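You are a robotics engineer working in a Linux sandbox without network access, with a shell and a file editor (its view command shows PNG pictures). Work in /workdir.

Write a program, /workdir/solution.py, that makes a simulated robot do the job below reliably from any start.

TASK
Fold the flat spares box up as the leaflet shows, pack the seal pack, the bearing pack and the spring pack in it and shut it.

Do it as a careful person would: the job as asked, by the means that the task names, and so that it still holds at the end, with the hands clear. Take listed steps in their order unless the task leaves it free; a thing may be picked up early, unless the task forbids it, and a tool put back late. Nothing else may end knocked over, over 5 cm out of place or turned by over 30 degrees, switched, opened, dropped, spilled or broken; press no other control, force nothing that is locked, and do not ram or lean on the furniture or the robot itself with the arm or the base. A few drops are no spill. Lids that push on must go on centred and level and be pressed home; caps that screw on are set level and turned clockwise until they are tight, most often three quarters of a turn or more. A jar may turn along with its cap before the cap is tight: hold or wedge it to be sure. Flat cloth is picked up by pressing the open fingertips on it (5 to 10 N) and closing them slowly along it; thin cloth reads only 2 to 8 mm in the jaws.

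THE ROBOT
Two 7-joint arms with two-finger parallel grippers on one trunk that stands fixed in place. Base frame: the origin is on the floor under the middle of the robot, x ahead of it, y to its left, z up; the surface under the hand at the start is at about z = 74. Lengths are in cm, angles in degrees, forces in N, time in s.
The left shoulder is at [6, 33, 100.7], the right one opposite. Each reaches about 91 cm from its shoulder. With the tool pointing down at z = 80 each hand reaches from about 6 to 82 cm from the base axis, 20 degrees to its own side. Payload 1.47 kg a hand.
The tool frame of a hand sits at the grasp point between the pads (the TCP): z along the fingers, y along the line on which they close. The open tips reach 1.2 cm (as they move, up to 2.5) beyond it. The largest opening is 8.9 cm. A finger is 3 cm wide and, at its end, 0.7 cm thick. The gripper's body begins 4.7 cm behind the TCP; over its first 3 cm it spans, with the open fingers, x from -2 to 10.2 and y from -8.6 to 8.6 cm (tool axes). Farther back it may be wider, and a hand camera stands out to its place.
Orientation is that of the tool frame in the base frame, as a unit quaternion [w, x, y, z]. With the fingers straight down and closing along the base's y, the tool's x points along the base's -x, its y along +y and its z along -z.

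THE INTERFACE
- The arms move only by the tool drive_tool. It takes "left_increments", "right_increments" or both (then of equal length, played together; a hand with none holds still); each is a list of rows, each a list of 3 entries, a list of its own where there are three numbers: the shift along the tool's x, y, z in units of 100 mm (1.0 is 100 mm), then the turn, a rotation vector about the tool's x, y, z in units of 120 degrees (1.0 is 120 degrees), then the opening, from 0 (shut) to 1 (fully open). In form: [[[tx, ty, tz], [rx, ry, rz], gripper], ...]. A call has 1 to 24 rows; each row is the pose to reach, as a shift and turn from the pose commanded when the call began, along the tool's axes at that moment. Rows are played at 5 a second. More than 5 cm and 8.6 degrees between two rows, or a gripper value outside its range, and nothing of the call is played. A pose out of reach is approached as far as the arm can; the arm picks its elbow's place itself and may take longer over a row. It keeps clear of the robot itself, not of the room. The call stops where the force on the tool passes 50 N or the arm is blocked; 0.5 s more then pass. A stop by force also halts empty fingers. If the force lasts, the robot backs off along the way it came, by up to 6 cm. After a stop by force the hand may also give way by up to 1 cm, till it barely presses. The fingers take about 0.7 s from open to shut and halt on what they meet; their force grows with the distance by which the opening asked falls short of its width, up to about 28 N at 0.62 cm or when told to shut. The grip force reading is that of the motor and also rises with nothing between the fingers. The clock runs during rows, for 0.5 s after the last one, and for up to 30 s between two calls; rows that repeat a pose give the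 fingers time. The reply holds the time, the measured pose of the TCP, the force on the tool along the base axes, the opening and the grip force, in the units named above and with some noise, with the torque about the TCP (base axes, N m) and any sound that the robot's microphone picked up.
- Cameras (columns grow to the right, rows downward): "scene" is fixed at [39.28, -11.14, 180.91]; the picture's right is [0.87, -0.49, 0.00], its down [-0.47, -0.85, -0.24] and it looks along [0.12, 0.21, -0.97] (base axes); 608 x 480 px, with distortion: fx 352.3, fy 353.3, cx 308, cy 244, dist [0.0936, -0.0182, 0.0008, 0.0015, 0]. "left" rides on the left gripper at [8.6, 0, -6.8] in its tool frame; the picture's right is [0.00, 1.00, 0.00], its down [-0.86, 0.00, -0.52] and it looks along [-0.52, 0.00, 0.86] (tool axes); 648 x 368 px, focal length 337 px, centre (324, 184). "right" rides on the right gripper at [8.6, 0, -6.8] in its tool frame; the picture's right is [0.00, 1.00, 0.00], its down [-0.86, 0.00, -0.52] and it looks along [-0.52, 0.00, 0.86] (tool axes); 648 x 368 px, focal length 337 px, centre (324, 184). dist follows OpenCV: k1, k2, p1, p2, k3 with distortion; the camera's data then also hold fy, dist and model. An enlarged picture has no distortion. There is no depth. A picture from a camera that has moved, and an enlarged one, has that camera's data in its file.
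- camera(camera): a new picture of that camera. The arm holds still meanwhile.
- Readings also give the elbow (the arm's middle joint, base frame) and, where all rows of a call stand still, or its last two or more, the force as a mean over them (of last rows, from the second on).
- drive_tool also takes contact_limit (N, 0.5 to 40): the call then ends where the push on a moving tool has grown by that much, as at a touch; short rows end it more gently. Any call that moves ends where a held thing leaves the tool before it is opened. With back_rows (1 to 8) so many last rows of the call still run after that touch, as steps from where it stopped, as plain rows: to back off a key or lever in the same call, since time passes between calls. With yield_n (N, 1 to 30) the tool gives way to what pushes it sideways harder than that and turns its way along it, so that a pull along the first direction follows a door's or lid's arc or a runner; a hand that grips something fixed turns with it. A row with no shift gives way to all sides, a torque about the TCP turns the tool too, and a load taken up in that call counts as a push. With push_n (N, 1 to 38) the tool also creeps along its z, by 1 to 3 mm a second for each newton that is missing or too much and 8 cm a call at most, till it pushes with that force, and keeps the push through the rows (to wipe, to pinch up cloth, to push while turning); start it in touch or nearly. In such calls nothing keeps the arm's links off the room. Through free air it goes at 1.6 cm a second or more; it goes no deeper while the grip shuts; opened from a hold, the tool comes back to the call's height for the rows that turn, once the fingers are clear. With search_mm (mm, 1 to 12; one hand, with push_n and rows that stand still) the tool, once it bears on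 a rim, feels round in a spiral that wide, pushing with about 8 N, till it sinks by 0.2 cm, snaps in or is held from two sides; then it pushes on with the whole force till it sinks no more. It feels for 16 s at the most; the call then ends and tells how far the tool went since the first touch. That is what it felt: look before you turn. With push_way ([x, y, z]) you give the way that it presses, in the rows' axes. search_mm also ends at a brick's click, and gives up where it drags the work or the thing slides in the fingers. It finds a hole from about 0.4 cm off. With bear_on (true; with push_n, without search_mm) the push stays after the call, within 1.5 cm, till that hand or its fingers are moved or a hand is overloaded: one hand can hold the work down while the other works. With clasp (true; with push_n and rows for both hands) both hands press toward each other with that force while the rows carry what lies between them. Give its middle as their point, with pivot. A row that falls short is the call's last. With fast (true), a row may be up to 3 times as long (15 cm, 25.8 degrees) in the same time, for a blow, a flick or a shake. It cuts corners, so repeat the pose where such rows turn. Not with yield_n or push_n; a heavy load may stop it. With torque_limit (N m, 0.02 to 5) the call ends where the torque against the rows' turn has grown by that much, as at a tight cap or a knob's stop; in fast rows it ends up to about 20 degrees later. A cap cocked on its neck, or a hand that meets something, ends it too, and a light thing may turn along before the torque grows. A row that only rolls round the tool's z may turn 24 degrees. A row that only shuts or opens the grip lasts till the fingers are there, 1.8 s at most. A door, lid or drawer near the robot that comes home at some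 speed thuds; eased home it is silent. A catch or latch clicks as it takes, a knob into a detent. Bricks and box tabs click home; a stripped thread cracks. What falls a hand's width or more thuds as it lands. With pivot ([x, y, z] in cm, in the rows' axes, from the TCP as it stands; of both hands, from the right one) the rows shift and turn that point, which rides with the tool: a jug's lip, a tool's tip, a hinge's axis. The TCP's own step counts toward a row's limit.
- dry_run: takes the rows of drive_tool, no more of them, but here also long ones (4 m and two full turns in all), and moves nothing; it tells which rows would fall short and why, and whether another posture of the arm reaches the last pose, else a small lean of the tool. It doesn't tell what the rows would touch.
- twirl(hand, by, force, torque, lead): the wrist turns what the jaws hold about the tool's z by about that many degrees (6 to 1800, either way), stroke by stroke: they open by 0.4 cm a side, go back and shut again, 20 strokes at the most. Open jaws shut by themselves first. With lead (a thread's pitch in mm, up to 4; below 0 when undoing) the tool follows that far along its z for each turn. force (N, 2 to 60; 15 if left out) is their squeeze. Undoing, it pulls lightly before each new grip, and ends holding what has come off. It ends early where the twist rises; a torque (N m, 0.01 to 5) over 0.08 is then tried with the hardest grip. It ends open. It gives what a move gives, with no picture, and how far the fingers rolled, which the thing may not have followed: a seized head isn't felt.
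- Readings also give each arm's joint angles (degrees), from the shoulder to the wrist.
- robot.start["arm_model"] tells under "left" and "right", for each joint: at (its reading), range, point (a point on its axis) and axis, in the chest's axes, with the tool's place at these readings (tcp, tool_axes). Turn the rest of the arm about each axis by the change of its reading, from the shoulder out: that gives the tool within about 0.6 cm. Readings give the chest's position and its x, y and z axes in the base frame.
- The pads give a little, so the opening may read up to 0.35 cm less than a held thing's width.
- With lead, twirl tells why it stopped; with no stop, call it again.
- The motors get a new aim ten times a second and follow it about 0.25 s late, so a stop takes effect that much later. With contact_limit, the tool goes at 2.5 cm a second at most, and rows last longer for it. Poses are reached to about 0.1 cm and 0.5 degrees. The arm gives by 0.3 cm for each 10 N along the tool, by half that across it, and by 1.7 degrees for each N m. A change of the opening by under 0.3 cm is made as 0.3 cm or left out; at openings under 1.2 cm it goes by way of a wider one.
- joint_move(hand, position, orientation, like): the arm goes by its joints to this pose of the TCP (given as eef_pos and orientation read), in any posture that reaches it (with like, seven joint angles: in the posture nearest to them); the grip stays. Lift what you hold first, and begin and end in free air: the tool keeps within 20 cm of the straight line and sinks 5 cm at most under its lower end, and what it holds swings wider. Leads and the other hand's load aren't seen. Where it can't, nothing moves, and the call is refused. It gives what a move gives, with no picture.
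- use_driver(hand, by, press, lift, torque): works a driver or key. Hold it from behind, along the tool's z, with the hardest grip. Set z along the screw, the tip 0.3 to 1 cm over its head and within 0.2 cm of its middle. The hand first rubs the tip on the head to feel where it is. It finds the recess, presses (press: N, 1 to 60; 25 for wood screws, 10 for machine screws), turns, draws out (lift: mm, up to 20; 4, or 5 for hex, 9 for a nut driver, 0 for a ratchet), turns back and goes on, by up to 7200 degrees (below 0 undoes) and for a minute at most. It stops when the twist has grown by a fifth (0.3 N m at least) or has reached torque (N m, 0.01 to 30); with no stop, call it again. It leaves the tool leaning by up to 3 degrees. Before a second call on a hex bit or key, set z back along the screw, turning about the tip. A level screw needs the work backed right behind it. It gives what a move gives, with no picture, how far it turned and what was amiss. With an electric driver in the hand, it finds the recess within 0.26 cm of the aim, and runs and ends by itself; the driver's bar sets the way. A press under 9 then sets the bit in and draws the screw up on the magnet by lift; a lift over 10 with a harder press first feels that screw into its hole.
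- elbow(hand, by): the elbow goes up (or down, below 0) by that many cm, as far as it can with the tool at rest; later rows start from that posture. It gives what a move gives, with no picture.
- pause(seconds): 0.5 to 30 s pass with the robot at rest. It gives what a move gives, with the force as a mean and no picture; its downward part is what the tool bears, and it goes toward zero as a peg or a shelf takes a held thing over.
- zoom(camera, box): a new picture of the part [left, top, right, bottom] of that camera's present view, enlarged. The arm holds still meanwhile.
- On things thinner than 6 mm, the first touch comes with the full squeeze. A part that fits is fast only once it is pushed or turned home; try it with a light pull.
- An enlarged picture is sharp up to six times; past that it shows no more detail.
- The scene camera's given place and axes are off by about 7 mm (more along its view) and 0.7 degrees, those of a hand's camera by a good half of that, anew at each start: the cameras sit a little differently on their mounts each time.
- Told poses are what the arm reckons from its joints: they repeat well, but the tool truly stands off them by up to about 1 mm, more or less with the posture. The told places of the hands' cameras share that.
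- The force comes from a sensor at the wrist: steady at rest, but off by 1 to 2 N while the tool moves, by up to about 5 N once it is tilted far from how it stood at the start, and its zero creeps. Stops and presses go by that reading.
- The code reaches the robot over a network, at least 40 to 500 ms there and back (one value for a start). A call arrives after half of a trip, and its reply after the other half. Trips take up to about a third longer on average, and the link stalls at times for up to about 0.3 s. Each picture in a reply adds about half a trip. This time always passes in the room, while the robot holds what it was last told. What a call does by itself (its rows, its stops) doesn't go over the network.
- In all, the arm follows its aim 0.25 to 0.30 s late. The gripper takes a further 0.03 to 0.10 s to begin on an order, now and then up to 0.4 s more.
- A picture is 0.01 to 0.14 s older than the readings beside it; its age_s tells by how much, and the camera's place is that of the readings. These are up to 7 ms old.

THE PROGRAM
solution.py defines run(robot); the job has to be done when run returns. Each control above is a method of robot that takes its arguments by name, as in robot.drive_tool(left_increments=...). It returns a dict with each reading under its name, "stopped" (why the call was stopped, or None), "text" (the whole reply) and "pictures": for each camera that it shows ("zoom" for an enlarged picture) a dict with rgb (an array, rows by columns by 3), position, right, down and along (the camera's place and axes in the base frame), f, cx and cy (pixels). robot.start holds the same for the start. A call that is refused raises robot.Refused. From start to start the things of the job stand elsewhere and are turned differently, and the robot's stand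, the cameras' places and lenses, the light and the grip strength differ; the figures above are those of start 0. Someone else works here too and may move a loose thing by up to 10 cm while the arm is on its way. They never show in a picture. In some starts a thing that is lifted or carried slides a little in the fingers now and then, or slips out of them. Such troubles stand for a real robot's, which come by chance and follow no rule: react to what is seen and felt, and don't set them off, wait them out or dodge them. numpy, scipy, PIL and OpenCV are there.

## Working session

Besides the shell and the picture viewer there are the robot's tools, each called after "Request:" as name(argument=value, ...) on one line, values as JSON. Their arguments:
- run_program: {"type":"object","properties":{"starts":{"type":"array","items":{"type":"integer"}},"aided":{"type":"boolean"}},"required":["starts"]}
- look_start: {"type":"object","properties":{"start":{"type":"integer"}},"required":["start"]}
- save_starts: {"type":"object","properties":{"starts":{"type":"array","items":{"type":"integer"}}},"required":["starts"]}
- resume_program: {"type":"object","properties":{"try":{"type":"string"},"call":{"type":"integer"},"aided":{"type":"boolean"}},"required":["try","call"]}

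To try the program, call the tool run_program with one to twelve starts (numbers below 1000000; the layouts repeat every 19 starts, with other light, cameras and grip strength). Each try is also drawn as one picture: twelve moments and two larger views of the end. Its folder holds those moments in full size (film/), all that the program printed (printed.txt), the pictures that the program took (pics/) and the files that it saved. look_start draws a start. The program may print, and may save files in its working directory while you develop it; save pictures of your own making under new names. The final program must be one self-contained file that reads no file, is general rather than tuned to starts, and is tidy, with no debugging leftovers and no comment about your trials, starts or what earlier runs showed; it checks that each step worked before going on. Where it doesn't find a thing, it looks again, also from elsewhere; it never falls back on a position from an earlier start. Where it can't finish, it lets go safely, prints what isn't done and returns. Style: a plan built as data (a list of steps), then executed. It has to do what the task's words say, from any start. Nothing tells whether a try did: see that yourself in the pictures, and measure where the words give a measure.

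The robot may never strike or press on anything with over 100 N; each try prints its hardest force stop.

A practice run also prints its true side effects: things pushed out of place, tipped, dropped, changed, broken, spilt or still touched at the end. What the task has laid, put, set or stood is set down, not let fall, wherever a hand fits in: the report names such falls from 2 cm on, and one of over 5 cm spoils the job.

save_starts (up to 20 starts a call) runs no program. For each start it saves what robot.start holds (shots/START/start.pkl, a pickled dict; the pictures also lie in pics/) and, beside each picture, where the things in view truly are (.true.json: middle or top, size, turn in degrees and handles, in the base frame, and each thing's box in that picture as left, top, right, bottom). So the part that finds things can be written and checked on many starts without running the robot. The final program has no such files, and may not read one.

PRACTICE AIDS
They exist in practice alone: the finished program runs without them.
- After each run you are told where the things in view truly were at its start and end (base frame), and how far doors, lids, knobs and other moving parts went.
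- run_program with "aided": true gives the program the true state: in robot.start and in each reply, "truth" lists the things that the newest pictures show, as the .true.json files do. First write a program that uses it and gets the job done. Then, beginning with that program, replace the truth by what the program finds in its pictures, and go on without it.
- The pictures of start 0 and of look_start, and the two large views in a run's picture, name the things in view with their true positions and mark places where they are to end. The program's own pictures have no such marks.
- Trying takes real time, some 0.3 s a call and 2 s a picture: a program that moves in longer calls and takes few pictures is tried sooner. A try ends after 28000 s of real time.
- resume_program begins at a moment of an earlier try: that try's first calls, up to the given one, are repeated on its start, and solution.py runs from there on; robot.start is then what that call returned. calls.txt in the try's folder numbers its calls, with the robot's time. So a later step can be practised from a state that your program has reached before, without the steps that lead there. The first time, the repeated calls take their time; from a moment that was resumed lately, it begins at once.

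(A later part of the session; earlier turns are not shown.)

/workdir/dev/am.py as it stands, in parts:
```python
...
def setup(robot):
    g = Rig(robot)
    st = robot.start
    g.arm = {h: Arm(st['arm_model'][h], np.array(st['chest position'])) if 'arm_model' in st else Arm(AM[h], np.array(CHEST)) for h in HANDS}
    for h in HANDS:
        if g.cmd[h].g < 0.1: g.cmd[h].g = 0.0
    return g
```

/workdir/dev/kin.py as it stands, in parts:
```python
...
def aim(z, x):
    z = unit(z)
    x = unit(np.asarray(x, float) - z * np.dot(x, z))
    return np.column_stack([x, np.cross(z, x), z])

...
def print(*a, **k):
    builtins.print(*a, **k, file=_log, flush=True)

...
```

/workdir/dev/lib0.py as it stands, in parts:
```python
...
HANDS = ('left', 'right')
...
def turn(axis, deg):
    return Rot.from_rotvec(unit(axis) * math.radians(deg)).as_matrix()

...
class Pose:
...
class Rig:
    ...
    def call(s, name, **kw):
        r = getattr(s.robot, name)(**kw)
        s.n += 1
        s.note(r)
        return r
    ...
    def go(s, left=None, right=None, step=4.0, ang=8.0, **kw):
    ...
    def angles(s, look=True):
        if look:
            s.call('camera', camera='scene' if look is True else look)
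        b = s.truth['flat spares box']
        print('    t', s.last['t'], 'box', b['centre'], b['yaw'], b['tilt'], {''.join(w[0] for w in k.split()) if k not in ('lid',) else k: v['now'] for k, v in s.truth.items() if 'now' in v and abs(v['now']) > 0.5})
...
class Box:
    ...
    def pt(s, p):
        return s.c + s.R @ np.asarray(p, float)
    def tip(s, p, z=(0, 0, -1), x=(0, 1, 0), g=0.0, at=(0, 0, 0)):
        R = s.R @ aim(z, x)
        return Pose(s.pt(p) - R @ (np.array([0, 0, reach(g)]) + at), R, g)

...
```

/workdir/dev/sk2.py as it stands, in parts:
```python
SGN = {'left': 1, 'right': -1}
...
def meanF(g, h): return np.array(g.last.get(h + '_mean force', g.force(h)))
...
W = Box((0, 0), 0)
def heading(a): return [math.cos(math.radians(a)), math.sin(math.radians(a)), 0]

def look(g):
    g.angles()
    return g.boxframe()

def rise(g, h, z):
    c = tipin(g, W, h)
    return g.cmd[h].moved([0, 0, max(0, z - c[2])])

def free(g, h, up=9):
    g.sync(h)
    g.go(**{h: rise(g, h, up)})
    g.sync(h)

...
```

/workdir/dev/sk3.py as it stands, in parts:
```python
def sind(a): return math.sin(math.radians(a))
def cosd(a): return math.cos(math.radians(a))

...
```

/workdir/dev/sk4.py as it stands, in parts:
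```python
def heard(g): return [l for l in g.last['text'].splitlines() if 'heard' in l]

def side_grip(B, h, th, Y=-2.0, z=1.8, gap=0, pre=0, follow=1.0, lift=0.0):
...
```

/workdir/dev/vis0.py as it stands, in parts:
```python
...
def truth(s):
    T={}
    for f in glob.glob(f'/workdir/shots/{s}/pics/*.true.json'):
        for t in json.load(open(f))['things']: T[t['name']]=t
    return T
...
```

```bash
cd /workdir; cat > dev/sk5.py <<'E'
def lidaxes(be, la):
    ph = be + la
    return np.array([0, 6.4 + 4.8 * cosd(be), 0.14 + 4.8 * sind(be)]), np.array([0, cosd(ph), sind(ph)]), np.array([0, -sind(ph), cosd(ph)])
def lidnow(g): return g.truth['back wall']['now'], g.truth['lid']['now']
def at_tip(B, p, z, x, gap, off=(0, 0, 0)):
    R = B.R @ aim(z, x)
    return Pose(B.pt(p) - R @ (np.array([0, 0, 2.46]) + off), R, gap)
def reps(g, B, tag):
    print(f'  {tag}:', *[f"{h[0]} F{B.R.T @ meanF(g, h)} T{B.R.T @ g.last[h + '_torque']} g{g.last[h + '_finger_gap']}" for h in HANDS], heard(g)); g.angles()
def wing_pose(B, h, be, la, f, gap, back=0.0):
    o, u, d = lidaxes(be, la); s = SGN[h]
    w = np.array([s, 0, 0]) * cosd(f) + d * sind(f)
    z = -u * cosd(15) - w * sind(15)
    return at_tip(B, o + [s * 9.7, 0, 0] + u * 7.8 + w * 2.3 - z * back, z, w, gap)
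def flap_pose(B, h, be, la, f, gap, rock=0.0, back=0.0, X=3):
    o, u, d = lidaxes(be, la); s = SGN[h]
    e = u * cosd(f) + d * sind(f)
    p = o + u * 11.81 + e * (1.1 + back) + [s * X, 0, 0]
    piv = np.array([0, 6.4, 0.14]); T = turn([1, 0, 0], -rock)
    return at_tip(B, piv + T @ (p - piv), -T @ e, [s, 0, 0], gap)
E
cat > dev/e22.py <<'E'
def run(robot):
    g = setup(robot)
    free(g, 'left', 12)
    g.go(left=W.tip([45, 22, 14], x=heading(90)))
    B = look(g); h = 'right'
    k = dict(pre=-15, Y=-3)
    g.go(right=[rise(g, h, 9), side_grip(B, h, 0, gap=3, lift=7, **k), side_grip(B, h, 0, gap=3, **k)])
    g.go(right=[side_grip(B, h, 0, **k)] * 4)
    C = Box((60, -4), 90)
    g.go(right=[side_grip(B, h, 0, lift=0.2, **k), side_grip(C, h, 0, lift=0.2, **k)] + [side_grip(C, h, 0, **k)] * 3, step=1.5); reps(g, C, 'moved')
    B = C
    for ths in ((5, 10, 15, 20), (27, 34, 41), (48, 55, 62)):
        g.go(right=[side_grip(B, h, t, **k) for t in ths + ths[-1:] * 2]); reps(g, B, ths[-1])
    g.call('pause', seconds=5)
    g.go(right=[side_grip(B, h, t, **k) for t in (55, 48, 41, 34, 27, 20, 13, 6, 0, 0, 0)]); reps(g, B, 'back')
    be, la = lidnow(g)
    def T(be, la, extra=0, z=None):
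        o, u, d = lidaxes(be, la)
        p = o + u * 15.7 - [0, -0.1 - extra, min(2.0 + (be + la) / 25, 5.5)] if be + la < 90 else o + u * 10.2 - d * 0.14
        return B.tip([4.5, p[1], z or max(p[2], 0.6)], x=[1, 0, 0], at=(0, 0.55, 0))
    print(B.R.T @ T(0, 0).R)
    g.go(left=[T(be, la, 2.5, 14), T(be, la, 2.5)])
    last = (be, la)
    for a in ((30, 10), (45, 14), (60, 18), (70, 20), (85, 25), (89, 33), (89, 40)):
        mid = (np.array(last) + a) / 2; last = a
        g.go(left=[T(*mid)] + [T(*a)] * 3, step=1.5); reps(g, B, a)
    g.call('pause', seconds=15)
    g.go(left=[T(80, 30), T(65, 25), T(50, 20), T(45, 18, 2), T(45, 18, 2, 24)], step=2); reps(g, B, 'rest')
    g.go(right=[side_grip(B, h, 0, gap=2, **k)] * 3); g.go(right=side_grip(B, h, 0, gap=2, lift=8, **k)); reps(g, B, 'free')
    g.go(**{h: B.tip([SGN[h] * 18, 8, 22], x=[SGN[h], 0, 0]) for h in HANDS})
    g.call('pause', seconds=0.5); print('calls', g.n)
    B = look(g); be, la = lidnow(g)
    g.go(**{h: [wing_pose(B, h, be, la, 0, 5, 7), wing_pose(B, h, be, la, 0, 5)] for h in HANDS})
    g.go(**{h: [wing_pose(B, h, be, la, 0, 0)] * 4 for h in HANDS}); reps(g, B, 'grip')
    for fs in ((8, 16, 24, 32, 40), (48, 56, 64, 72, 80, 88)):
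        g.go(**{h: [wing_pose(B, h, be, la, f, 0) for f in fs + fs[-1:] * 2] for h in HANDS}); reps(g, B, fs[-1])
    g.call('pause', seconds=10)
    g.go(**{h: [wing_pose(B, h, be, la, f, 0) for f in (80, 72, 64, 56, 50)] for h in HANDS})
    g.go(**{h: [wing_pose(B, h, be, la, 50, 2)] * 3 for h in HANDS})
    g.go(**{h: wing_pose(B, h, be, la, 50, 2, 10) for h in HANDS}); reps(g, B, 'wings')
    g.go(**{h: B.tip([SGN[h] * 20, 8, 24], x=[SGN[h], 0, 0]) for h in HANDS})
    g.call('pause', seconds=0.5); print('calls', g.n)
    B = look(g); be, la = lidnow(g); h = 'left'
    g.go(left=[flap_pose(B, h, be, la, 0, 5, back=6), flap_pose(B, h, be, la, 0, 5)])
    g.go(left=[flap_pose(B, h, be, la, 0, 0)] * 4); reps(g, B, 'grip')
    rock = be + la - 30
    F = lambda f, gap=0, back=0: flap_pose(B, h, be, la, f, gap, rock * min(1, f / 90), back)
    for fs in ((10, 20, 30, 40), (50, 60, 70, 80), (90, 100, 110, 120, 128)):
        g.go(left=[F(f) for f in fs + fs[-1:] * 2]); reps(g, B, fs[-1])
    g.call('pause', seconds=15)
    g.go(left=[F(f) for f in (110, 90)] + [flap_pose(B, h, be, la, 72, 0, r) for r in (rock, rock / 2, 0, 0, 0)]); reps(g, B, 'back')
    g.go(left=[flap_pose(B, h, be, la, 72, 2)] * 3); g.go(left=flap_pose(B, h, be, la, 72, 2, back=6)); reps(g, B, 'off')
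    g.go(left=B.tip([20, 8, 26], x=[1, 0, 0]))
    g.call('pause', seconds=0.5); print('calls', g.n)
E
dev/mk.sh lib0.py kin.py am.py sk2.py sk3.py sk4.py sk5.py e22.py
```

```text
(no output)
```

Request:
resume_program(try="027_start16", call=199, aided=true)

```text
start 16: the program ran to its end; ended at 442 s after 72 calls; force stops 0; side effects: none; picture: runs/037_start16/film.png
truly, at the start (base frame, cm): flat spares box middle [51.6, 16.2, 74.1], turned 82.0 degrees; seal pack middle [42.5, 41.0, 74.9], turned -66.0 degrees; flat spares box inside top [51.5, 16.2, 74.3], turned 82.0 degrees; bearing pack middle [46.4, -3.4, 74.9], turned 140.0 degrees; spring pack middle [44.4, -21.2, 74.9], turned -146.0 degrees; flat spares box left side middle [50.0, 3.7, 74.1], turned to 0.0 degrees (shut 90.0, open 0.0); flat spares box left back ear middle [41.3, 4.9, 74.1], turned to 0.0 degrees (shut 90.0, open 0.0); flat spares box left front ear middle [58.9, 2.6, 74.1], turned to -0.0 degrees (shut 90.0, open 0.0); flat spares box left lid wing middle [32.9, 7.1, 74.1], turned to 0.0 degrees (shut 90.0, open 0.0); flat spares box right lid wing middle [35.9, 29.9, 74.1], turned to 0.0 degrees (shut 90.0, open 0.0); flat spares box right back ear middle [44.6, 29.8, 74.1], turned to 0.0 degrees (shut 90.0, open 0.0); flat spares box lid middle [34.7, 18.5, 74.1], turned to -0.0 degrees (shut 90.0, open 0.0); flat spares box back wall middle [42.9, 17.4, 74.1], turned to -0.0 degrees (shut 90.0, open 0.0); flat spares box lid flap middle [26.9, 19.5, 74.1], turned to -0.0 degrees (shut 90.0, open 0.0); flat spares box front wall middle [60.4, 15.0, 74.1], turned to -0.0 degrees (shut 90.0, open 0.0); flat spares box right side middle [53.3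, 28.6, 74.1], turned to 0.0 degrees (shut 90.0, open 0.0)
truly, at the end (base frame, cm): flat spares box middle [60.7, -4.3, 74.1], turned 90.0 degrees; seal pack middle [42.5, 41.0, 74.9], turned -66.0 degrees; flat spares box inside top [60.5, -4.3, 74.3], turned 90.0 degrees; bearing pack middle [55.2, -32.1, 74.9], turned 90.0 degrees; spring pack middle [45.0, -34.0, 74.9], turned -90.0 degrees; flat spares box left lid wing middle [47.5, -15.2, 80.6], turned to 50.5 degrees (shut 90.0, open 0.0); flat spares box lid flap middle [44.7, -4.3, 86.0], turned to 78.0 degrees (shut 90.0, open 0.0); flat spares box left back ear middle [54.1, -11.8, 76.5], turned to 78.5 degrees (shut 90.0, open 0.0); flat spares box left side middle [60.8, -14.4, 76.6], turned to 90.1 degrees (shut 90.0, open 0.0); flat spares box right back ear middle [53.6, 3.4, 76.6], turned to 67.5 degrees (shut 90.0, open 0.0); flat spares box right side middle [60.7, 5.9, 76.6], turned to 88.7 degrees (shut 90.0, open 0.0); flat spares box lid middle [46.4, -4.3, 79.6], turned to 53.2 degrees (shut 90.0, open 0.0); flat spares box back wall middle [51.9, -4.3, 74.4], turned to 5.1 degrees (shut 90.0, open 0.0); flat spares box wall top middle [66.8, -4.3, 79.0], turned to 80.8 degrees (shut 90.0, open 0.0); flat spares box inner wall middle [66.4, -4.3, 76.7], turned to 98.2 degrees (shut 90.0, open 0.0); flat spares box front wall middle [67.1, -4.3, 76.6], turned to 89.5 degrees (shut 90.0, open 0.0)
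truly, parts that move: flat spares box left side turns from 90 (shut) to 0 (open) degrees: 0 at the start, 0 to 90.3 on the way, 90.1 at the end; flat spares box left back ear turns from 90 (shut) to 0 (open) degrees: 0 at the start, 0 to 80.6 on the way, 78.5 at the end; flat spares box left front ear turns from 90 (shut) to 0 (open) degrees: -0 at the start, -0 to 89.6 on the way, 89.6 at the end; flat spares box left lid wing turns from 90 (shut) to 0 (open) degrees: 0 at the start, 0 to 88.2 on the way, 50.5 at the end; flat spares box right lid wing turns from 90 (shut) to 0 (open) degrees: 0 at the start, -0.2 to 49.4 on the way, 49.4 at the end; flat spares box right back ear turns from 90 (shut) to 0 (open) degrees: 0 at the start, 0 to 79.1 on the way, 67.5 at the end; flat spares box lid turns from 90 (shut) to 0 (open) degrees: -0 at the start, -1.5 to 116.3 on the way, 53.2 at the end; flat spares box back wall turns from 90 (shut) to 0 (open) degrees: -0 at the start, -0 to 21.2 on the way, 5.1 at the end
```

```bash
cd /workdir; dev/lg | cut -c1-220 | sed -E "s/'(wt|iw|rs|ls|fw|lfe|rfe)': [0-9.]+,? ?//g"
```

```text
runs/037_start16
    t 310.9 box [54.4, -6.3, 74.1] 90.0 0 {'rbe': 77.6, 'lbe': 79.2, }
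  moved: l F[0.08 0.21 0.33] T[-0.01  0.03  0.  ] g0.0 r F[0.07 0.17 0.44] T[-0.02 -0.09  0.02] g0.27 []
    t 318.8 box [60.0, -4.1, 74.2] 90.0 0 {'rbe': 77.5, 'lbe': 79.2, }
  20: l F[0.23 0.2  0.32] T[-0.04  0.01  0.  ] g0.0 r F[-0.06 -0.74  2.55] T[ 0.32 -0.1  -0.01] g0.27 []
    t 320.8 box [59.5, -4.1, 76.6] 90.0 19 {'rbe': 77.4, 'bw': 14.1, 'lbe': 79.1, }
  41: l F[0.24 0.22 0.24] T[-0.05  0.06  0.  ] g0.0 r F[-0.48 -0.93  2.51] T[ 0.32 -0.28 -0.1 ] g0.32 []
    t 322.5 box [58.0, -4.0, 78.6] 90.0 32 {'rbe': 77.8, 'bw': 19.2, 'lbe': 79.8, 'lid': 12.9}
  62: l F[0.14 0.13 0.33] T[-0.04 -0.01  0.  ] g0.0 r F[-0.33  0.42  1.12] T[ 0.24 -0.28  0.12] g0.32 []
    t 324.4 box [55.1, -4.0, 79.7] 90.0 37 {'rbe': 78.5, 'bw': 20.6, 'lbe': 80.1, 'lid': 14.9, 'lf': 1.6}
  back: l F[0.07 0.29 0.36] T[-0.03  0.02  0.  ] g0.0 r F[-2.64  6.   21.7 ] T[-0.06  0.01  0.02] g0.27 []
    t 333.1 box [59.4, -4.0, 76.7] 90.0 23 {'rbe': 77.3, 'bw': 6.4, 'lbe': 79.0, 'lid': 15.4, 'rlw': 0.6, 'lf': 1.6}
[[ 1.  0.  0.]
 [ 0. -1.  0.]
 [ 0.  0. -1.]]
  (30, 10): l F[0.82 3.96 2.64] T[-0.12  0.06  0.01] g0.0 r F[-1.65 -3.82  1.29] T[-0.41 -0.11 -0.41] g0.32 []
    t 338.4 box [60.3, -4.1, 74.5] 89.0 3 {'rbe': 77.3, 'bw': 15.9, 'lbe': 79.5, 'lid': 27.3, 'rlw': 0.6, 'lf': 6.0}
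  (45, 14): l F[-0.09  1.72  1.27] T[-0.07  0.04 -0.01] g0.0 r F[-0.81 -1.99  2.96] T[-0.19 -0.13 -0.36] g0.32 []
    t 340.3 box [60.1, -4.0, 74.5] 89.0 3 {'rbe': 77.3, 'bw': 17.6, 'lbe': 80.0, 'lid': 45.3, 'rlw': 0.6, 'lf': 5.2}
  (60, 18): l F[-0.38  1.36  0.17] T[-0.06  0.04 -0.01] g0.0 r F[-0.54 -1.82  3.87] T[-0.01 -0.13 -0.29] g0.32 []
    t 342.6 box [59.9, -4.0, 74.6] 89.0 4 {'rbe': 77.4, 'bw': 17.9, 'lbe': 80.2, 'lid': 66.1, 'rlw': 0.6, 'lf': 2.6}
  (70, 20): l F[0.09 1.1  0.27] T[-0.05 -0.    0.  ] g0.0 r F[-0.81 -1.15  4.16] T[-0.06 -0.15 -0.22] g0.32 []
    t 344.6 box [59.9, -4.0, 74.6] 89.0 4 {'rbe': 77.6, 'bw': 18.1, 'lbe': 80.4, 'lid': 83.6, 'rlw': 0.6, 'lf': 2.4}
  (85, 25): l F[0.02 0.71 0.62] T[-0.04 -0.02  0.  ] g0.0 r F[-0.88 -0.71  4.02] T[-0.13 -0.12 -0.18] g0.32 []
    t 346.7 box [59.8, -4.0, 74.5] 90.0 4 {'rbe': 77.6, 'bw': 18.1, 'lbe': 80.4, 'lid': 102.2, 'rlw': 0.6, 'lf': 2.4}
  (89, 33): l F[0.13 0.89 0.75] T[-0.04 -0.    0.  ] g0.0 r F[-0.86 -0.82  3.95] T[-0.13 -0.12 -0.17] g0.32 []
    t 348.2 box [59.8, -4.0, 74.5] 90.0 4 {'rbe': 77.6, 'bw': 18.1, 'lbe': 80.4, 'lid': 111.2, 'rlw': 0.6, 'lf': 2.4}
  (89, 40): l F[-0.12  0.83  0.76] T[-0.02  0.03  0.  ] g0.0 r F[-0.78 -0.79  3.92] T[-0.15 -0.12 -0.16] g0.32 []
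    t 349.7 box [59.8, -4.0, 74.5] 90.0 3 {'rbe': 77.6, 'bw': 18.1, 'lbe': 80.3, 'lid': 116.2, 'rlw': 0.6, 'lf': 2.4}
  rest: l F[0.4 0.  0.1] T[-0.01  0.06  0.  ] g0.0 r F[-0.1 -0.   0.1] T[-0.11 -0.03  0.  ] g0.27 []
    t 369.9 box [59.7, -4.1, 74.2] 90.0 1 {'rbe': 77.6, 'bw': 3.7, 'lbe': 79.3, 'lid': 62.1, 'rlw': 0.6, 'lf': 1.3}
  free: l F[0.3 0.1 0.4] T[-0.02  0.04  0.  ] g0.0 r F[-0.4  0.1  0.1] T[-0.04 -0.06  0.  ] g2.01 []
    t 373.2 box [59.7, -4.1, 74.1] 90.0 0 {'rbe': 77.6, 'bw': 3.9, 'lbe': 79.3, 'lid': 61.8, 'rlw': 0.6, 'lf': 1.3}
calls 39
    t 377.8 box [59.7, -4.1, 74.1] 90.0 0 {'rbe': 77.6, 'bw': 3.9, 'lbe': 79.3, 'lid': 61.8, 'rlw': 0.6, 'lf': 1.3}
  grip: l F[-0.82  0.56  1.06] T[-0.05 -0.17  0.1 ] g0.27 r F[ 0.54 -0.5  -1.52] T[ 0.01  0.01 -0.02] g0.27 []
    t 382.0 box [59.7, -4.1, 74.2] 91.0 0 {'rbe': 77.6, 'bw': 4.0, 'lbe': 79.3, 'lid': 61.8, 'lf': 1.3}
  40: l F[-1.18  0.54  0.47] T[-0.11 -0.05  0.17] g0.32 r F[ 1.23 -0.28 -0.89] T[ 0.08 -0.03 -0.14] g0.32 []
    t 384.1 box [59.7, -4.2, 74.2] 90.0 0 {'rbe': 77.5, 'bw': 4.0, 'lbe': 79.2, 'lid': 61.9, 'rlw': 39.1, 'llw': 40.3, 'lf': 1.3}
  88: l F[-1.02  0.44  0.79] T[-0.05  0.02  0.12] g0.32 r F[ 0.61  0.13 -0.21] T[ 0.01 -0.05 -0.11] g0.32 []
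    t 386.5 box [59.7, -4.2, 74.2] 90.0 1 {'rbe': 77.5, 'bw': 3.9, 'lbe': 79.2, 'lid': 62.3, 'rlw': 39.1, 'llw': 88.1, 'lf': 1.3}
  wings: l F[-0.2  0.4  0.5] T[-0.05 -0.05  0.01] g2.01 r F[ 0.3  0.1 -1.1] T[-0.02  0.   -0.01] g2.01 []
    t 401.8 box [59.7, -4.2, 74.1] 90.0 0 {'rbe': 77.5, 'bw': 4.1, 'lbe': 79.2, 'lid': 61.8, 'rlw': 39.1, 'llw': 50.6, 'lf': 1.3}
calls 54
    t 405.1 box [59.7, -4.2, 74.1] 90.0 0 {'rbe': 77.5, 'bw': 4.1, 'lbe': 79.2, 'lid': 61.8, 'rlw': 39.1, 'llw': 50.6, 'lf': 1.3}
  grip: l F[-0.4   0.64  0.63] T[-0.02 -0.05  0.05] g0.27 r F[-0.32  0.23 -0.14] T[-0.04 -0.05  0.01] g0.0 []
    t 409.3 box [59.7, -4.2, 74.2] 90.0 0 {'rbe': 77.5, 'bw': 4.1, 'lbe': 79.2, 'lid': 61.6, 'rlw': 49.4, 'llw': 50.6}
  40: l F[-0.12  1.01  3.81] T[-0.16 -0.07  0.03] g0.27 r F[-0.32  0.26 -0.12] T[-0.03 -0.07  0.01] g0.0 []
    t 411.2 box [60.7, -4.3, 74.6] 90.0 4 {'rbe': 77.5, 'bw': 3.9, 'lbe': 79.1, 'lid': 43.7, 'rlw': 49.4, 'llw': 50.6, 'lf': 45.5}
  80: l F[ 0.93 -0.2   1.49] T[-0.09  0.14  0.04] g0.27 r F[-0.36  0.29 -0.11] T[-0.03 -0.05  0.01] g0.0 []
    t 413.2 box [60.4, -4.3, 78.4] 90.0 24 {'rbe': 77.3, 'bw': 3.9, 'lbe': 78.9, 'lid': 42.1, 'rlw': 49.4, 'llw': 50.6, 'lf': 91.4}
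  128: l F[ 0.25 -0.77  7.76] T[-0.56  0.01  0.05] g0.32 r F[-0.27  0.27 -0.13] T[-0.01 -0.04  0.01] g0.0 []
    t 416.0 box [61.2, -4.5, 76.8] 90.0 16 {'rbe': 68.3, 'bw': 5.2, 'lbe': 78.6, 'lid': 29.1, 'rlw': 49.4, 'llw': 50.6, 'lf': 137.9}
  back: l F[ 1.9  -0.81  0.31] T[0.11 0.22 0.22] g0.27 r F[-0.29  0.35 -0.1 ] T[-0.03 -0.04  0.01] g0.0 []
    t 435.7 box [60.8, -4.3, 74.3] 90.0 1 {'rbe': 67.5, 'bw': 5.5, 'lbe': 78.5, 'lid': 53.4, 'rlw': 49.4, 'llw': 50.5, 'lf': 78.1}
   stopped:  ['left hand out of reach, approached as far as the arm can: row 2 (row 2: the arm is stretched; short by 2.9 cm and 0.0 degrees)']
  off: l F[ 2.2 -0.8 -0.3] T[0.1  0.22 0.25] g2.01 r F[-0.2  0.1 -0.2] T[-0.01 -0.03  0.01] g0.0 []
    t 438.4 box [60.7, -4.3, 74.1] 90.0 0 {'rbe': 67.5, 'bw': 5.1, 'lbe': 78.5, 'lid': 53.2, 'rlw': 49.4, 'llw': 50.5, 'lf': 78.0}
calls 72
```

```bash
cd /workdir; ls; ls dev runs | head -120; wc -l dev/*.py
```

```text
dev
pics
runs
shots
solution.py
start0
dev:
am.py
e1.py
e10.py
e11.py
e12.py
e13.py
e14.py
e15.py
e16.py
e17.py
e18.py
e19.py
e2.py
e20.py
e21.py
e22.py
e3.py
e4.py
e5.py
e6.py
e7.py
e8.py
e9.py
hp
kin.py
lg
lib0.py
mk.sh
mont.py
sk1.py
sk2.py
sk3.py
sk4.py
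sk5.py
t1.py
vis0.py

runs:
002_start0
003_start11
004_start11
005_start11
006_start11
007_start11
008_start11
009_start11
010_start11
011_start11
012_start11
013_start11
014_start11
015_start16
016_start16
017_start16
018_start16
019_start16
020_start16
021_start16
022_start16
023_start16
024_start16
025_start16
026_start16
027_start16
028_start16
029_start16
030_start16
031_start16
032_start16
033_start16
034_start16
035_start16
036_start16
037_start16
   10 dev/am.py
   23 dev/e1.py
   11 dev/e10.py
   34 dev/e11.py
   16 dev/e12.py
   36 dev/e13.py
   15 dev/e14.py
   21 dev/e15.py
   15 dev/e16.py
   16 dev/e17.py
   12 dev/e18.py
   18 dev/e19.py
   23 dev/e2.py
   31 dev/e20.py
   26 dev/e21.py
   54 dev/e22.py
   44 dev/e3.py
   23 dev/e4.py
   27 dev/e5.py
   29 dev/e6.py
   21 dev/e7.py
   27 dev/e8.py
   27 dev/e9.py
   73 dev/kin.py
  126 dev/lib0.py
    9 dev/mont.py
   57 dev/sk1.py
   67 dev/sk2.py
  186 dev/sk3.py
   88 dev/sk4.py
   20 dev/sk5.py
   14 dev/t1.py
   19 dev/vis0.py
 1218 total
```

```bash
cd /workdir/dev; cat lib0.py kin.py sk2.py
```

```text
import math
import numpy as np
import cv2
from scipy.spatial.transform import Rotation as Rot
np.set_printoptions(precision=2, suppress=True, linewidth=200)
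HANDS = ('left', 'right')
MAX_GAP = 8.9

def unit(v):
    v = np.asarray(v, float)
    return v / np.linalg.norm(v)

def turn(axis, deg):
    return Rot.from_rotvec(unit(axis) * math.radians(deg)).as_matrix()

def frame(z, y):
    z = unit(z)
    y = unit(np.asarray(y, float) - z * np.dot(y, z))
    return np.column_stack([np.cross(y, z), y, z])

DOWN = frame([0, 0, -1], [0, 1, 0])

class Pose:
    def __init__(s, p, R, g):
        s.p, s.R, s.g = np.array(p, float), np.array(R, float), float(g)
    def mix(s, o, t):
        rv = Rot.from_matrix(s.R.T @ o.R).as_rotvec()
        return Pose(s.p + (o.p - s.p) * t, s.R @ Rot.from_rotvec(rv * t).as_matrix(), s.g + (o.g - s.g) * t)
    def gap_to(s, o):
        return np.linalg.norm(o.p - s.p), math.degrees(Rot.from_matrix(s.R.T @ o.R).magnitude())
    def moved(s, d, g=None):
        return Pose(s.p + np.asarray(d, float), s.R, s.g if g is None else g)

class Rig:
    def __init__(s, robot):
        s.robot = robot
        s.last = robot.start
        s.truth = {}
        s.note(robot.start)
        s.cmd = {h: s.measured(h) for h in HANDS}
        s.n = 0
    def note(s, r):
        if 'left_eef_pos' in r:
            s.last = r
        for t in r.get('truth') or []:
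            s.truth[t['name'].replace('flat spares box ', '')] = t
    def call(s, name, **kw):
        r = getattr(s.robot, name)(**kw)
        s.n += 1
        s.note(r)
        return r
    def measured(s, h):
        r = s.last
        w, x, y, z = r[h + '_orientation']
        return Pose(r[h + '_eef_pos'], Rot.from_quat([x, y, z, w]).as_matrix(), r[h + '_finger_gap'])
    def force(s, h):
        return np.array(s.last[h + '_ft_force'])
    def sync(s, h):
        m = s.measured(h)
        s.cmd[h] = Pose(m.p, m.R, s.cmd[h].g)
    def rows(s, h, poses):
        c = s.cmd[h]
        return [[(c.R.T @ (q.p - c.p) / 10).tolist(),
                 (np.degrees(Rot.from_matrix(c.R.T @ q.R).as_rotvec()) / 120).tolist(),
                 float(np.clip(q.g / MAX_GAP, 0, 1))] for q in poses]
    def go(s, left=None, right=None, step=4.0, ang=8.0, **kw):
        ways = {h: (w if isinstance(w, list) else [w]) for h, w in (('left', left), ('right', right)) if w is not None}
        n = max(len(w) for w in ways.values())
        path = {h: [] for h in ways}
        at = {h: s.cmd[h] for h in ways}
        for i in range(n):
            to = {h: w[min(i, len(w) - 1)] for h, w in ways.items()}
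            k = max(1, *(math.ceil(max(d / step, a / ang) - 1e-6) for d, a in (at[h].gap_to(to[h]) for h in ways)))
            for h in ways:
                path[h] += [at[h].mix(to[h], (j + 1) / k) for j in range(k)]
            at = to
        total = len(next(iter(path.values())))
        for i in range(0, total, 24):
            part = {h: p[i:i + 24] for h, p in path.items()}
            r = s.call('drive_tool', **{h + '_increments': s.rows(h, p) for h, p in part.items()}, **kw)
            for h, p in part.items():
                s.cmd[h] = p[-1]
            short = [l for l in r['text'].splitlines() if 'out of reach' in l or 'short' in l]
            if r['stopped'] or short:
                for h in part:
                    s.sync(h)
                print('   stopped:', (r['stopped'] or '')[:70], short)
                return r
        return r
    def jump(s, h, pose, like=None):
        x, y, z, w = Rot.from_matrix(pose.R).as_quat()
        kw = {} if like is None else {'like': list(map(float, like))}
        r = s.call('joint_move', hand=h, position=pose.p.tolist(), orientation=[w, x, y, z], **kw)
        s.sync(h)
        return r
    def show(s, tag=''):
        r = s.last
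        print(f"[{s.n}] {tag} t={r['t']}", *[f"{h[0]}: {np.array(r[h+'_eef_pos'])} err {np.array(r[h+'_eef_pos'])-s.cmd[h].p} F{s.force(h)} g{r[h+'_finger_gap']}" for h in HANDS])
    def angles(s, look=True):
        if look:
            s.call('camera', camera='scene' if look is True else look)
        b = s.truth['flat spares box']
        print('    t', s.last['t'], 'box', b['centre'], b['yaw'], b['tilt'], {''.join(w[0] for w in k.split()) if k not in ('lid',) else k: v['now'] for k, v in s.truth.items() if 'now' in v and abs(v['now']) > 0.5})
    def boxframe(s):
        b = s.truth['flat spares box']
        yaws = [b['yaw']]
        for k, off in (('front wall', 180), ('back wall', 0), ('left side', 90), ('right side', -90)):
            if k in s.truth:
                a = s.truth[k]['axis']
                d = (math.degrees(math.atan2(a[1], a[0])) - off - b['yaw'] + 180) % 360 - 180
                if abs(d) < 1: yaws += [b['yaw'] + d] * 2
        return Box(b['centre'][:2], np.mean(yaws))

class Box:
    def __init__(s, c, yaw):
        s.c, s.yaw = np.array([c[0], c[1], 74.0]), yaw
        s.R = turn([0, 0, 1], yaw)
    def pt(s, p):
        return s.c + s.R @ np.asarray(p, float)
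    def tip(s, p, z=(0, 0, -1), x=(0, 1, 0), g=0.0, at=(0, 0, 0)):
        R = s.R @ aim(z, x)
        return Pose(s.pt(p) - R @ (np.array([0, 0, reach(g)]) + at), R, g)

def reach(g):
    return float(np.interp(g, [0, 1, 2, 3, 4, 5, 6, 7, 8, 8.9], [2.46, 2.53, 2.56, 2.53, 2.46, 2.34, 2.16, 1.93, 1.62, 1.28]))


class Arm:
    def __init__(s, model, chest):
        s.at = np.array(model['at'], float)
        s.lim = np.array(model['range'], float)
        s.point = np.array(model['point'], float) + chest
        s.axis = np.array([unit(a) for a in model['axis']])
        s.tcp = np.array(model['tcp'], float) + chest
        u, _, vt = np.linalg.svd(np.array(model['tool_axes'], float).T)
        s.R0 = u @ vt
    def fk(s, q):
        turns = Rot.from_rotvec(s.axis * np.radians(np.asarray(q) - s.at)[:, None]).as_matrix()
        R, t, pts, axes = np.eye(3), np.zeros(3), [], []
        for T, p, a in zip(turns, s.point, s.axis):
            pts.append(R @ p + t); axes.append(R @ a)
            t = t + R @ (p - T @ p); R = R @ T
        return R @ s.tcp + t, R @ s.R0, np.array(pts), np.array(axes)
    def ik(s, pose, q0, rest=None, iters=60):
        q = np.array(q0, float)
        for _ in range(iters):
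            p, R, pts, axes = s.fk(q)
            e = np.r_[(pose.p - p) / 30, Rot.from_matrix(pose.R @ R.T).as_rotvec()]
            J = np.vstack([np.cross(axes, p - pts).T / 30, axes.T])
            Ji = J.T @ np.linalg.inv(J @ J.T + 1e-4 * np.eye(6))
            dq = Ji @ e
            if rest is not None:
                want = np.radians(rest - q) * np.array([0, 0, 1, 0, 0.3, 0, 0])
                dq += 0.3 * (want - Ji @ (J @ want))
            big = np.abs(dq).max()
            q = np.clip(q + np.degrees(dq) * min(1, 0.3 / (big + 1e-9)), s.lim[:, 0] + 2, s.lim[:, 1] - 2)
            if big < 1e-3:
                break
        return q, np.linalg.norm(e[:3]) * 30 + np.degrees(np.linalg.norm(e[3:])) * 0.3
    def posture(s, pose):
        d = pose.p - pose.R[:, 2] * 25 - s.point[0]
        head = math.degrees(math.atan2(d[1], d[0])) * s.axis[0][2]
        best = None
        for q7 in (-120, 0, 120):
            q, err = s.ik(pose, [head, 10, 0, 90, 0, 70, q7], rest=np.zeros(7))
            cost = err * 100 + abs(q[6]) * 0.3 + abs(q[4]) + abs(q[2])
            if best is None or cost < best[0]:
                best = cost, q, err
        return best[1], best[2]

def aim(z, x):
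    z = unit(z)
    x = unit(np.asarray(x, float) - z * np.dot(x, z))
    return np.column_stack([x, np.cross(z, x), z])

def lean(deg, toward):
    t = unit([toward[0], toward[1], 0])
    return t * math.sin(math.radians(deg)) + np.array([0, 0, -math.cos(math.radians(deg))])

def setup(robot):
    g = Rig(robot)
    g.arm = {h: Arm(robot.start['arm_model'][h], np.array(robot.start['chest position'])) for h in HANDS} if 'arm_model' in robot.start else None
    return g

def hop(g, h, pose):
    q, err = g.arm[h].posture(pose)
    g.jump(h, pose, like=q)
    print('  hop', h, q, g.last[h + '_joint angles'])
    if abs(g.cmd[h].g - pose.g) > 0.2:
        g.go(**{h: pose})

import builtins
_log = open('log.txt', 'w')
def print(*a, **k):
    builtins.print(*a, **k, file=_log, flush=True)

def bear(g, h, n=12, rows=5):
    r = g.go(**{h: [g.cmd[h]] * rows}, push_n=n, bear_on=True)
    return r
SGN = {'left': 1, 'right': -1}
def other(h): return 'left' if h == 'right' else 'right'
def meanF(g, h): return np.array(g.last.get(h + '_mean force', g.force(h)))
def tipin(g, B, h, at=(0,0,0)):
    m = g.measured(h)
    return B.R.T @ (m.p + m.R @ (np.array(at, float) + [0, 0, reach(g.cmd[h].g)]) - B.c)
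def wrap(a): return (a + 180) % 360 - 180
W = Box((0, 0), 0)
def heading(a): return [math.cos(math.radians(a)), math.sin(math.radians(a)), 0]

def look(g):
    g.angles()
    return g.boxframe()

def rise(g, h, z):
    c = tipin(g, W, h)
    return g.cmd[h].moved([0, 0, max(0, z - c[2])])

def free(g, h, up=9):
    g.sync(h)
    g.go(**{h: rise(g, h, up)})
    g.sync(h)

def move_pack(g, h, name, to, yaw_to, z_to=0.0, up=4):
    t = g.truth[name]; w = t['size'][0]
    a = t['yaw'] + 90
    a = wrap(2 * (a - SGN[h] * 30)) / 2 + SGN[h] * 30
    P = lambda c, z, a, gap: Pose([c[0], c[1], 74 + z + 2.45], aim([0, 0, -1], heading(a)), gap)
    c = t['centre']
    hop(g, h, P(c, 12, a, w + 2.5))
    g.go(**{h: [P(c, 3, a, w + 2.5), P(c, 0.35, a, w + 2.5)]})
    g.go(**{h: [P(c, 0.35, a, w - 0.3)] * 3}); print(name, 'grip', g.last[h + '_finger_gap'], g.last[h + '_grasp_force'])
    w -= 0.3
    g.go(**{h: [P(c, up, a, w), P(to, up, yaw_to, w), P(to, 1 + z_to, yaw_to, w), P(to, 0.35 + z_to, yaw_to, w)]})
    g.go(**{h: [P(to, 0.35 + z_to, yaw_to, w + 1.2)] * 3 + [P(to, 10, yaw_to, w + 1.2)]})

OUTLINE = np.array([(10.3,-16.6),(10.3,-11.7),(14.0,-11.7),(14.95,-10.2),(14.95,10.2),(14.0,11.7),(10.0,11.7),(12.5,15),(13.3,17.5),(13.3,21),(9.6,23),(8.6,26.9)])
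OUTLINE = np.vstack([OUTLINE, OUTLINE[::-1] * [-1, 1]])
def drag(g, c_to, yaw_to, first=True):
    M = np.array([0, 4.0, 0])
    for it in range(14):
        B = look(g)
        G = Box(c_to, yaw_to)
        da, d = wrap(yaw_to - B.yaw), G.pt(M) - B.pt(M)
        if abs(da) < 2 and np.linalg.norm(d) < 0.8: break
        da = float(np.clip(da * 1.35, -50, 50))
        d = d * 1.05
        pts = {}
        for h in HANDS:
            u = B.R.T @ heading(90 * SGN[h] - da / 2)
            r = max(r for r in np.arange(5, 17, 0.5) if cv2.pointPolygonTest(OUTLINE.astype(np.float32), tuple((M + u * r)[:2]), True) > 1.8)
            pts[h] = B.pt(M + u * r) - B.pt(M)
        def P(h, t, z):
            T = turn([0, 0, 1], da * t)
            R = T @ aim([0, 0, -1], heading(45 * SGN[h] - da / 2))
            return Pose(B.pt(M) + d * t + T @ pts[h] + [0, 0, z + reach(0)], R, 0)
        if first:
            for h in HANDS: hop(g, h, P(h, 0, 10))
            first = False
        g.go(**{h: [P(h, 0, 4), P(h, 0, 0.5)] for h in HANDS})
        g.go(**{h: [g.cmd[h]] * 3 for h in HANDS}, push_n=4)
        for h in HANDS: g.sync(h)
        z = {h: tipin(g, W, h)[2] for h in HANDS}
        g.go(**{h: [P(h, t, z[h]) for t in np.linspace(0, 1, 15)[1:]] for h in HANDS}, push_n=4)
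        for h in HANDS: g.sync(h)
        g.go(**{h: g.cmd[h].moved([0, 0, 4]) for h in HANDS})
        for h in HANDS: g.sync(h)
```

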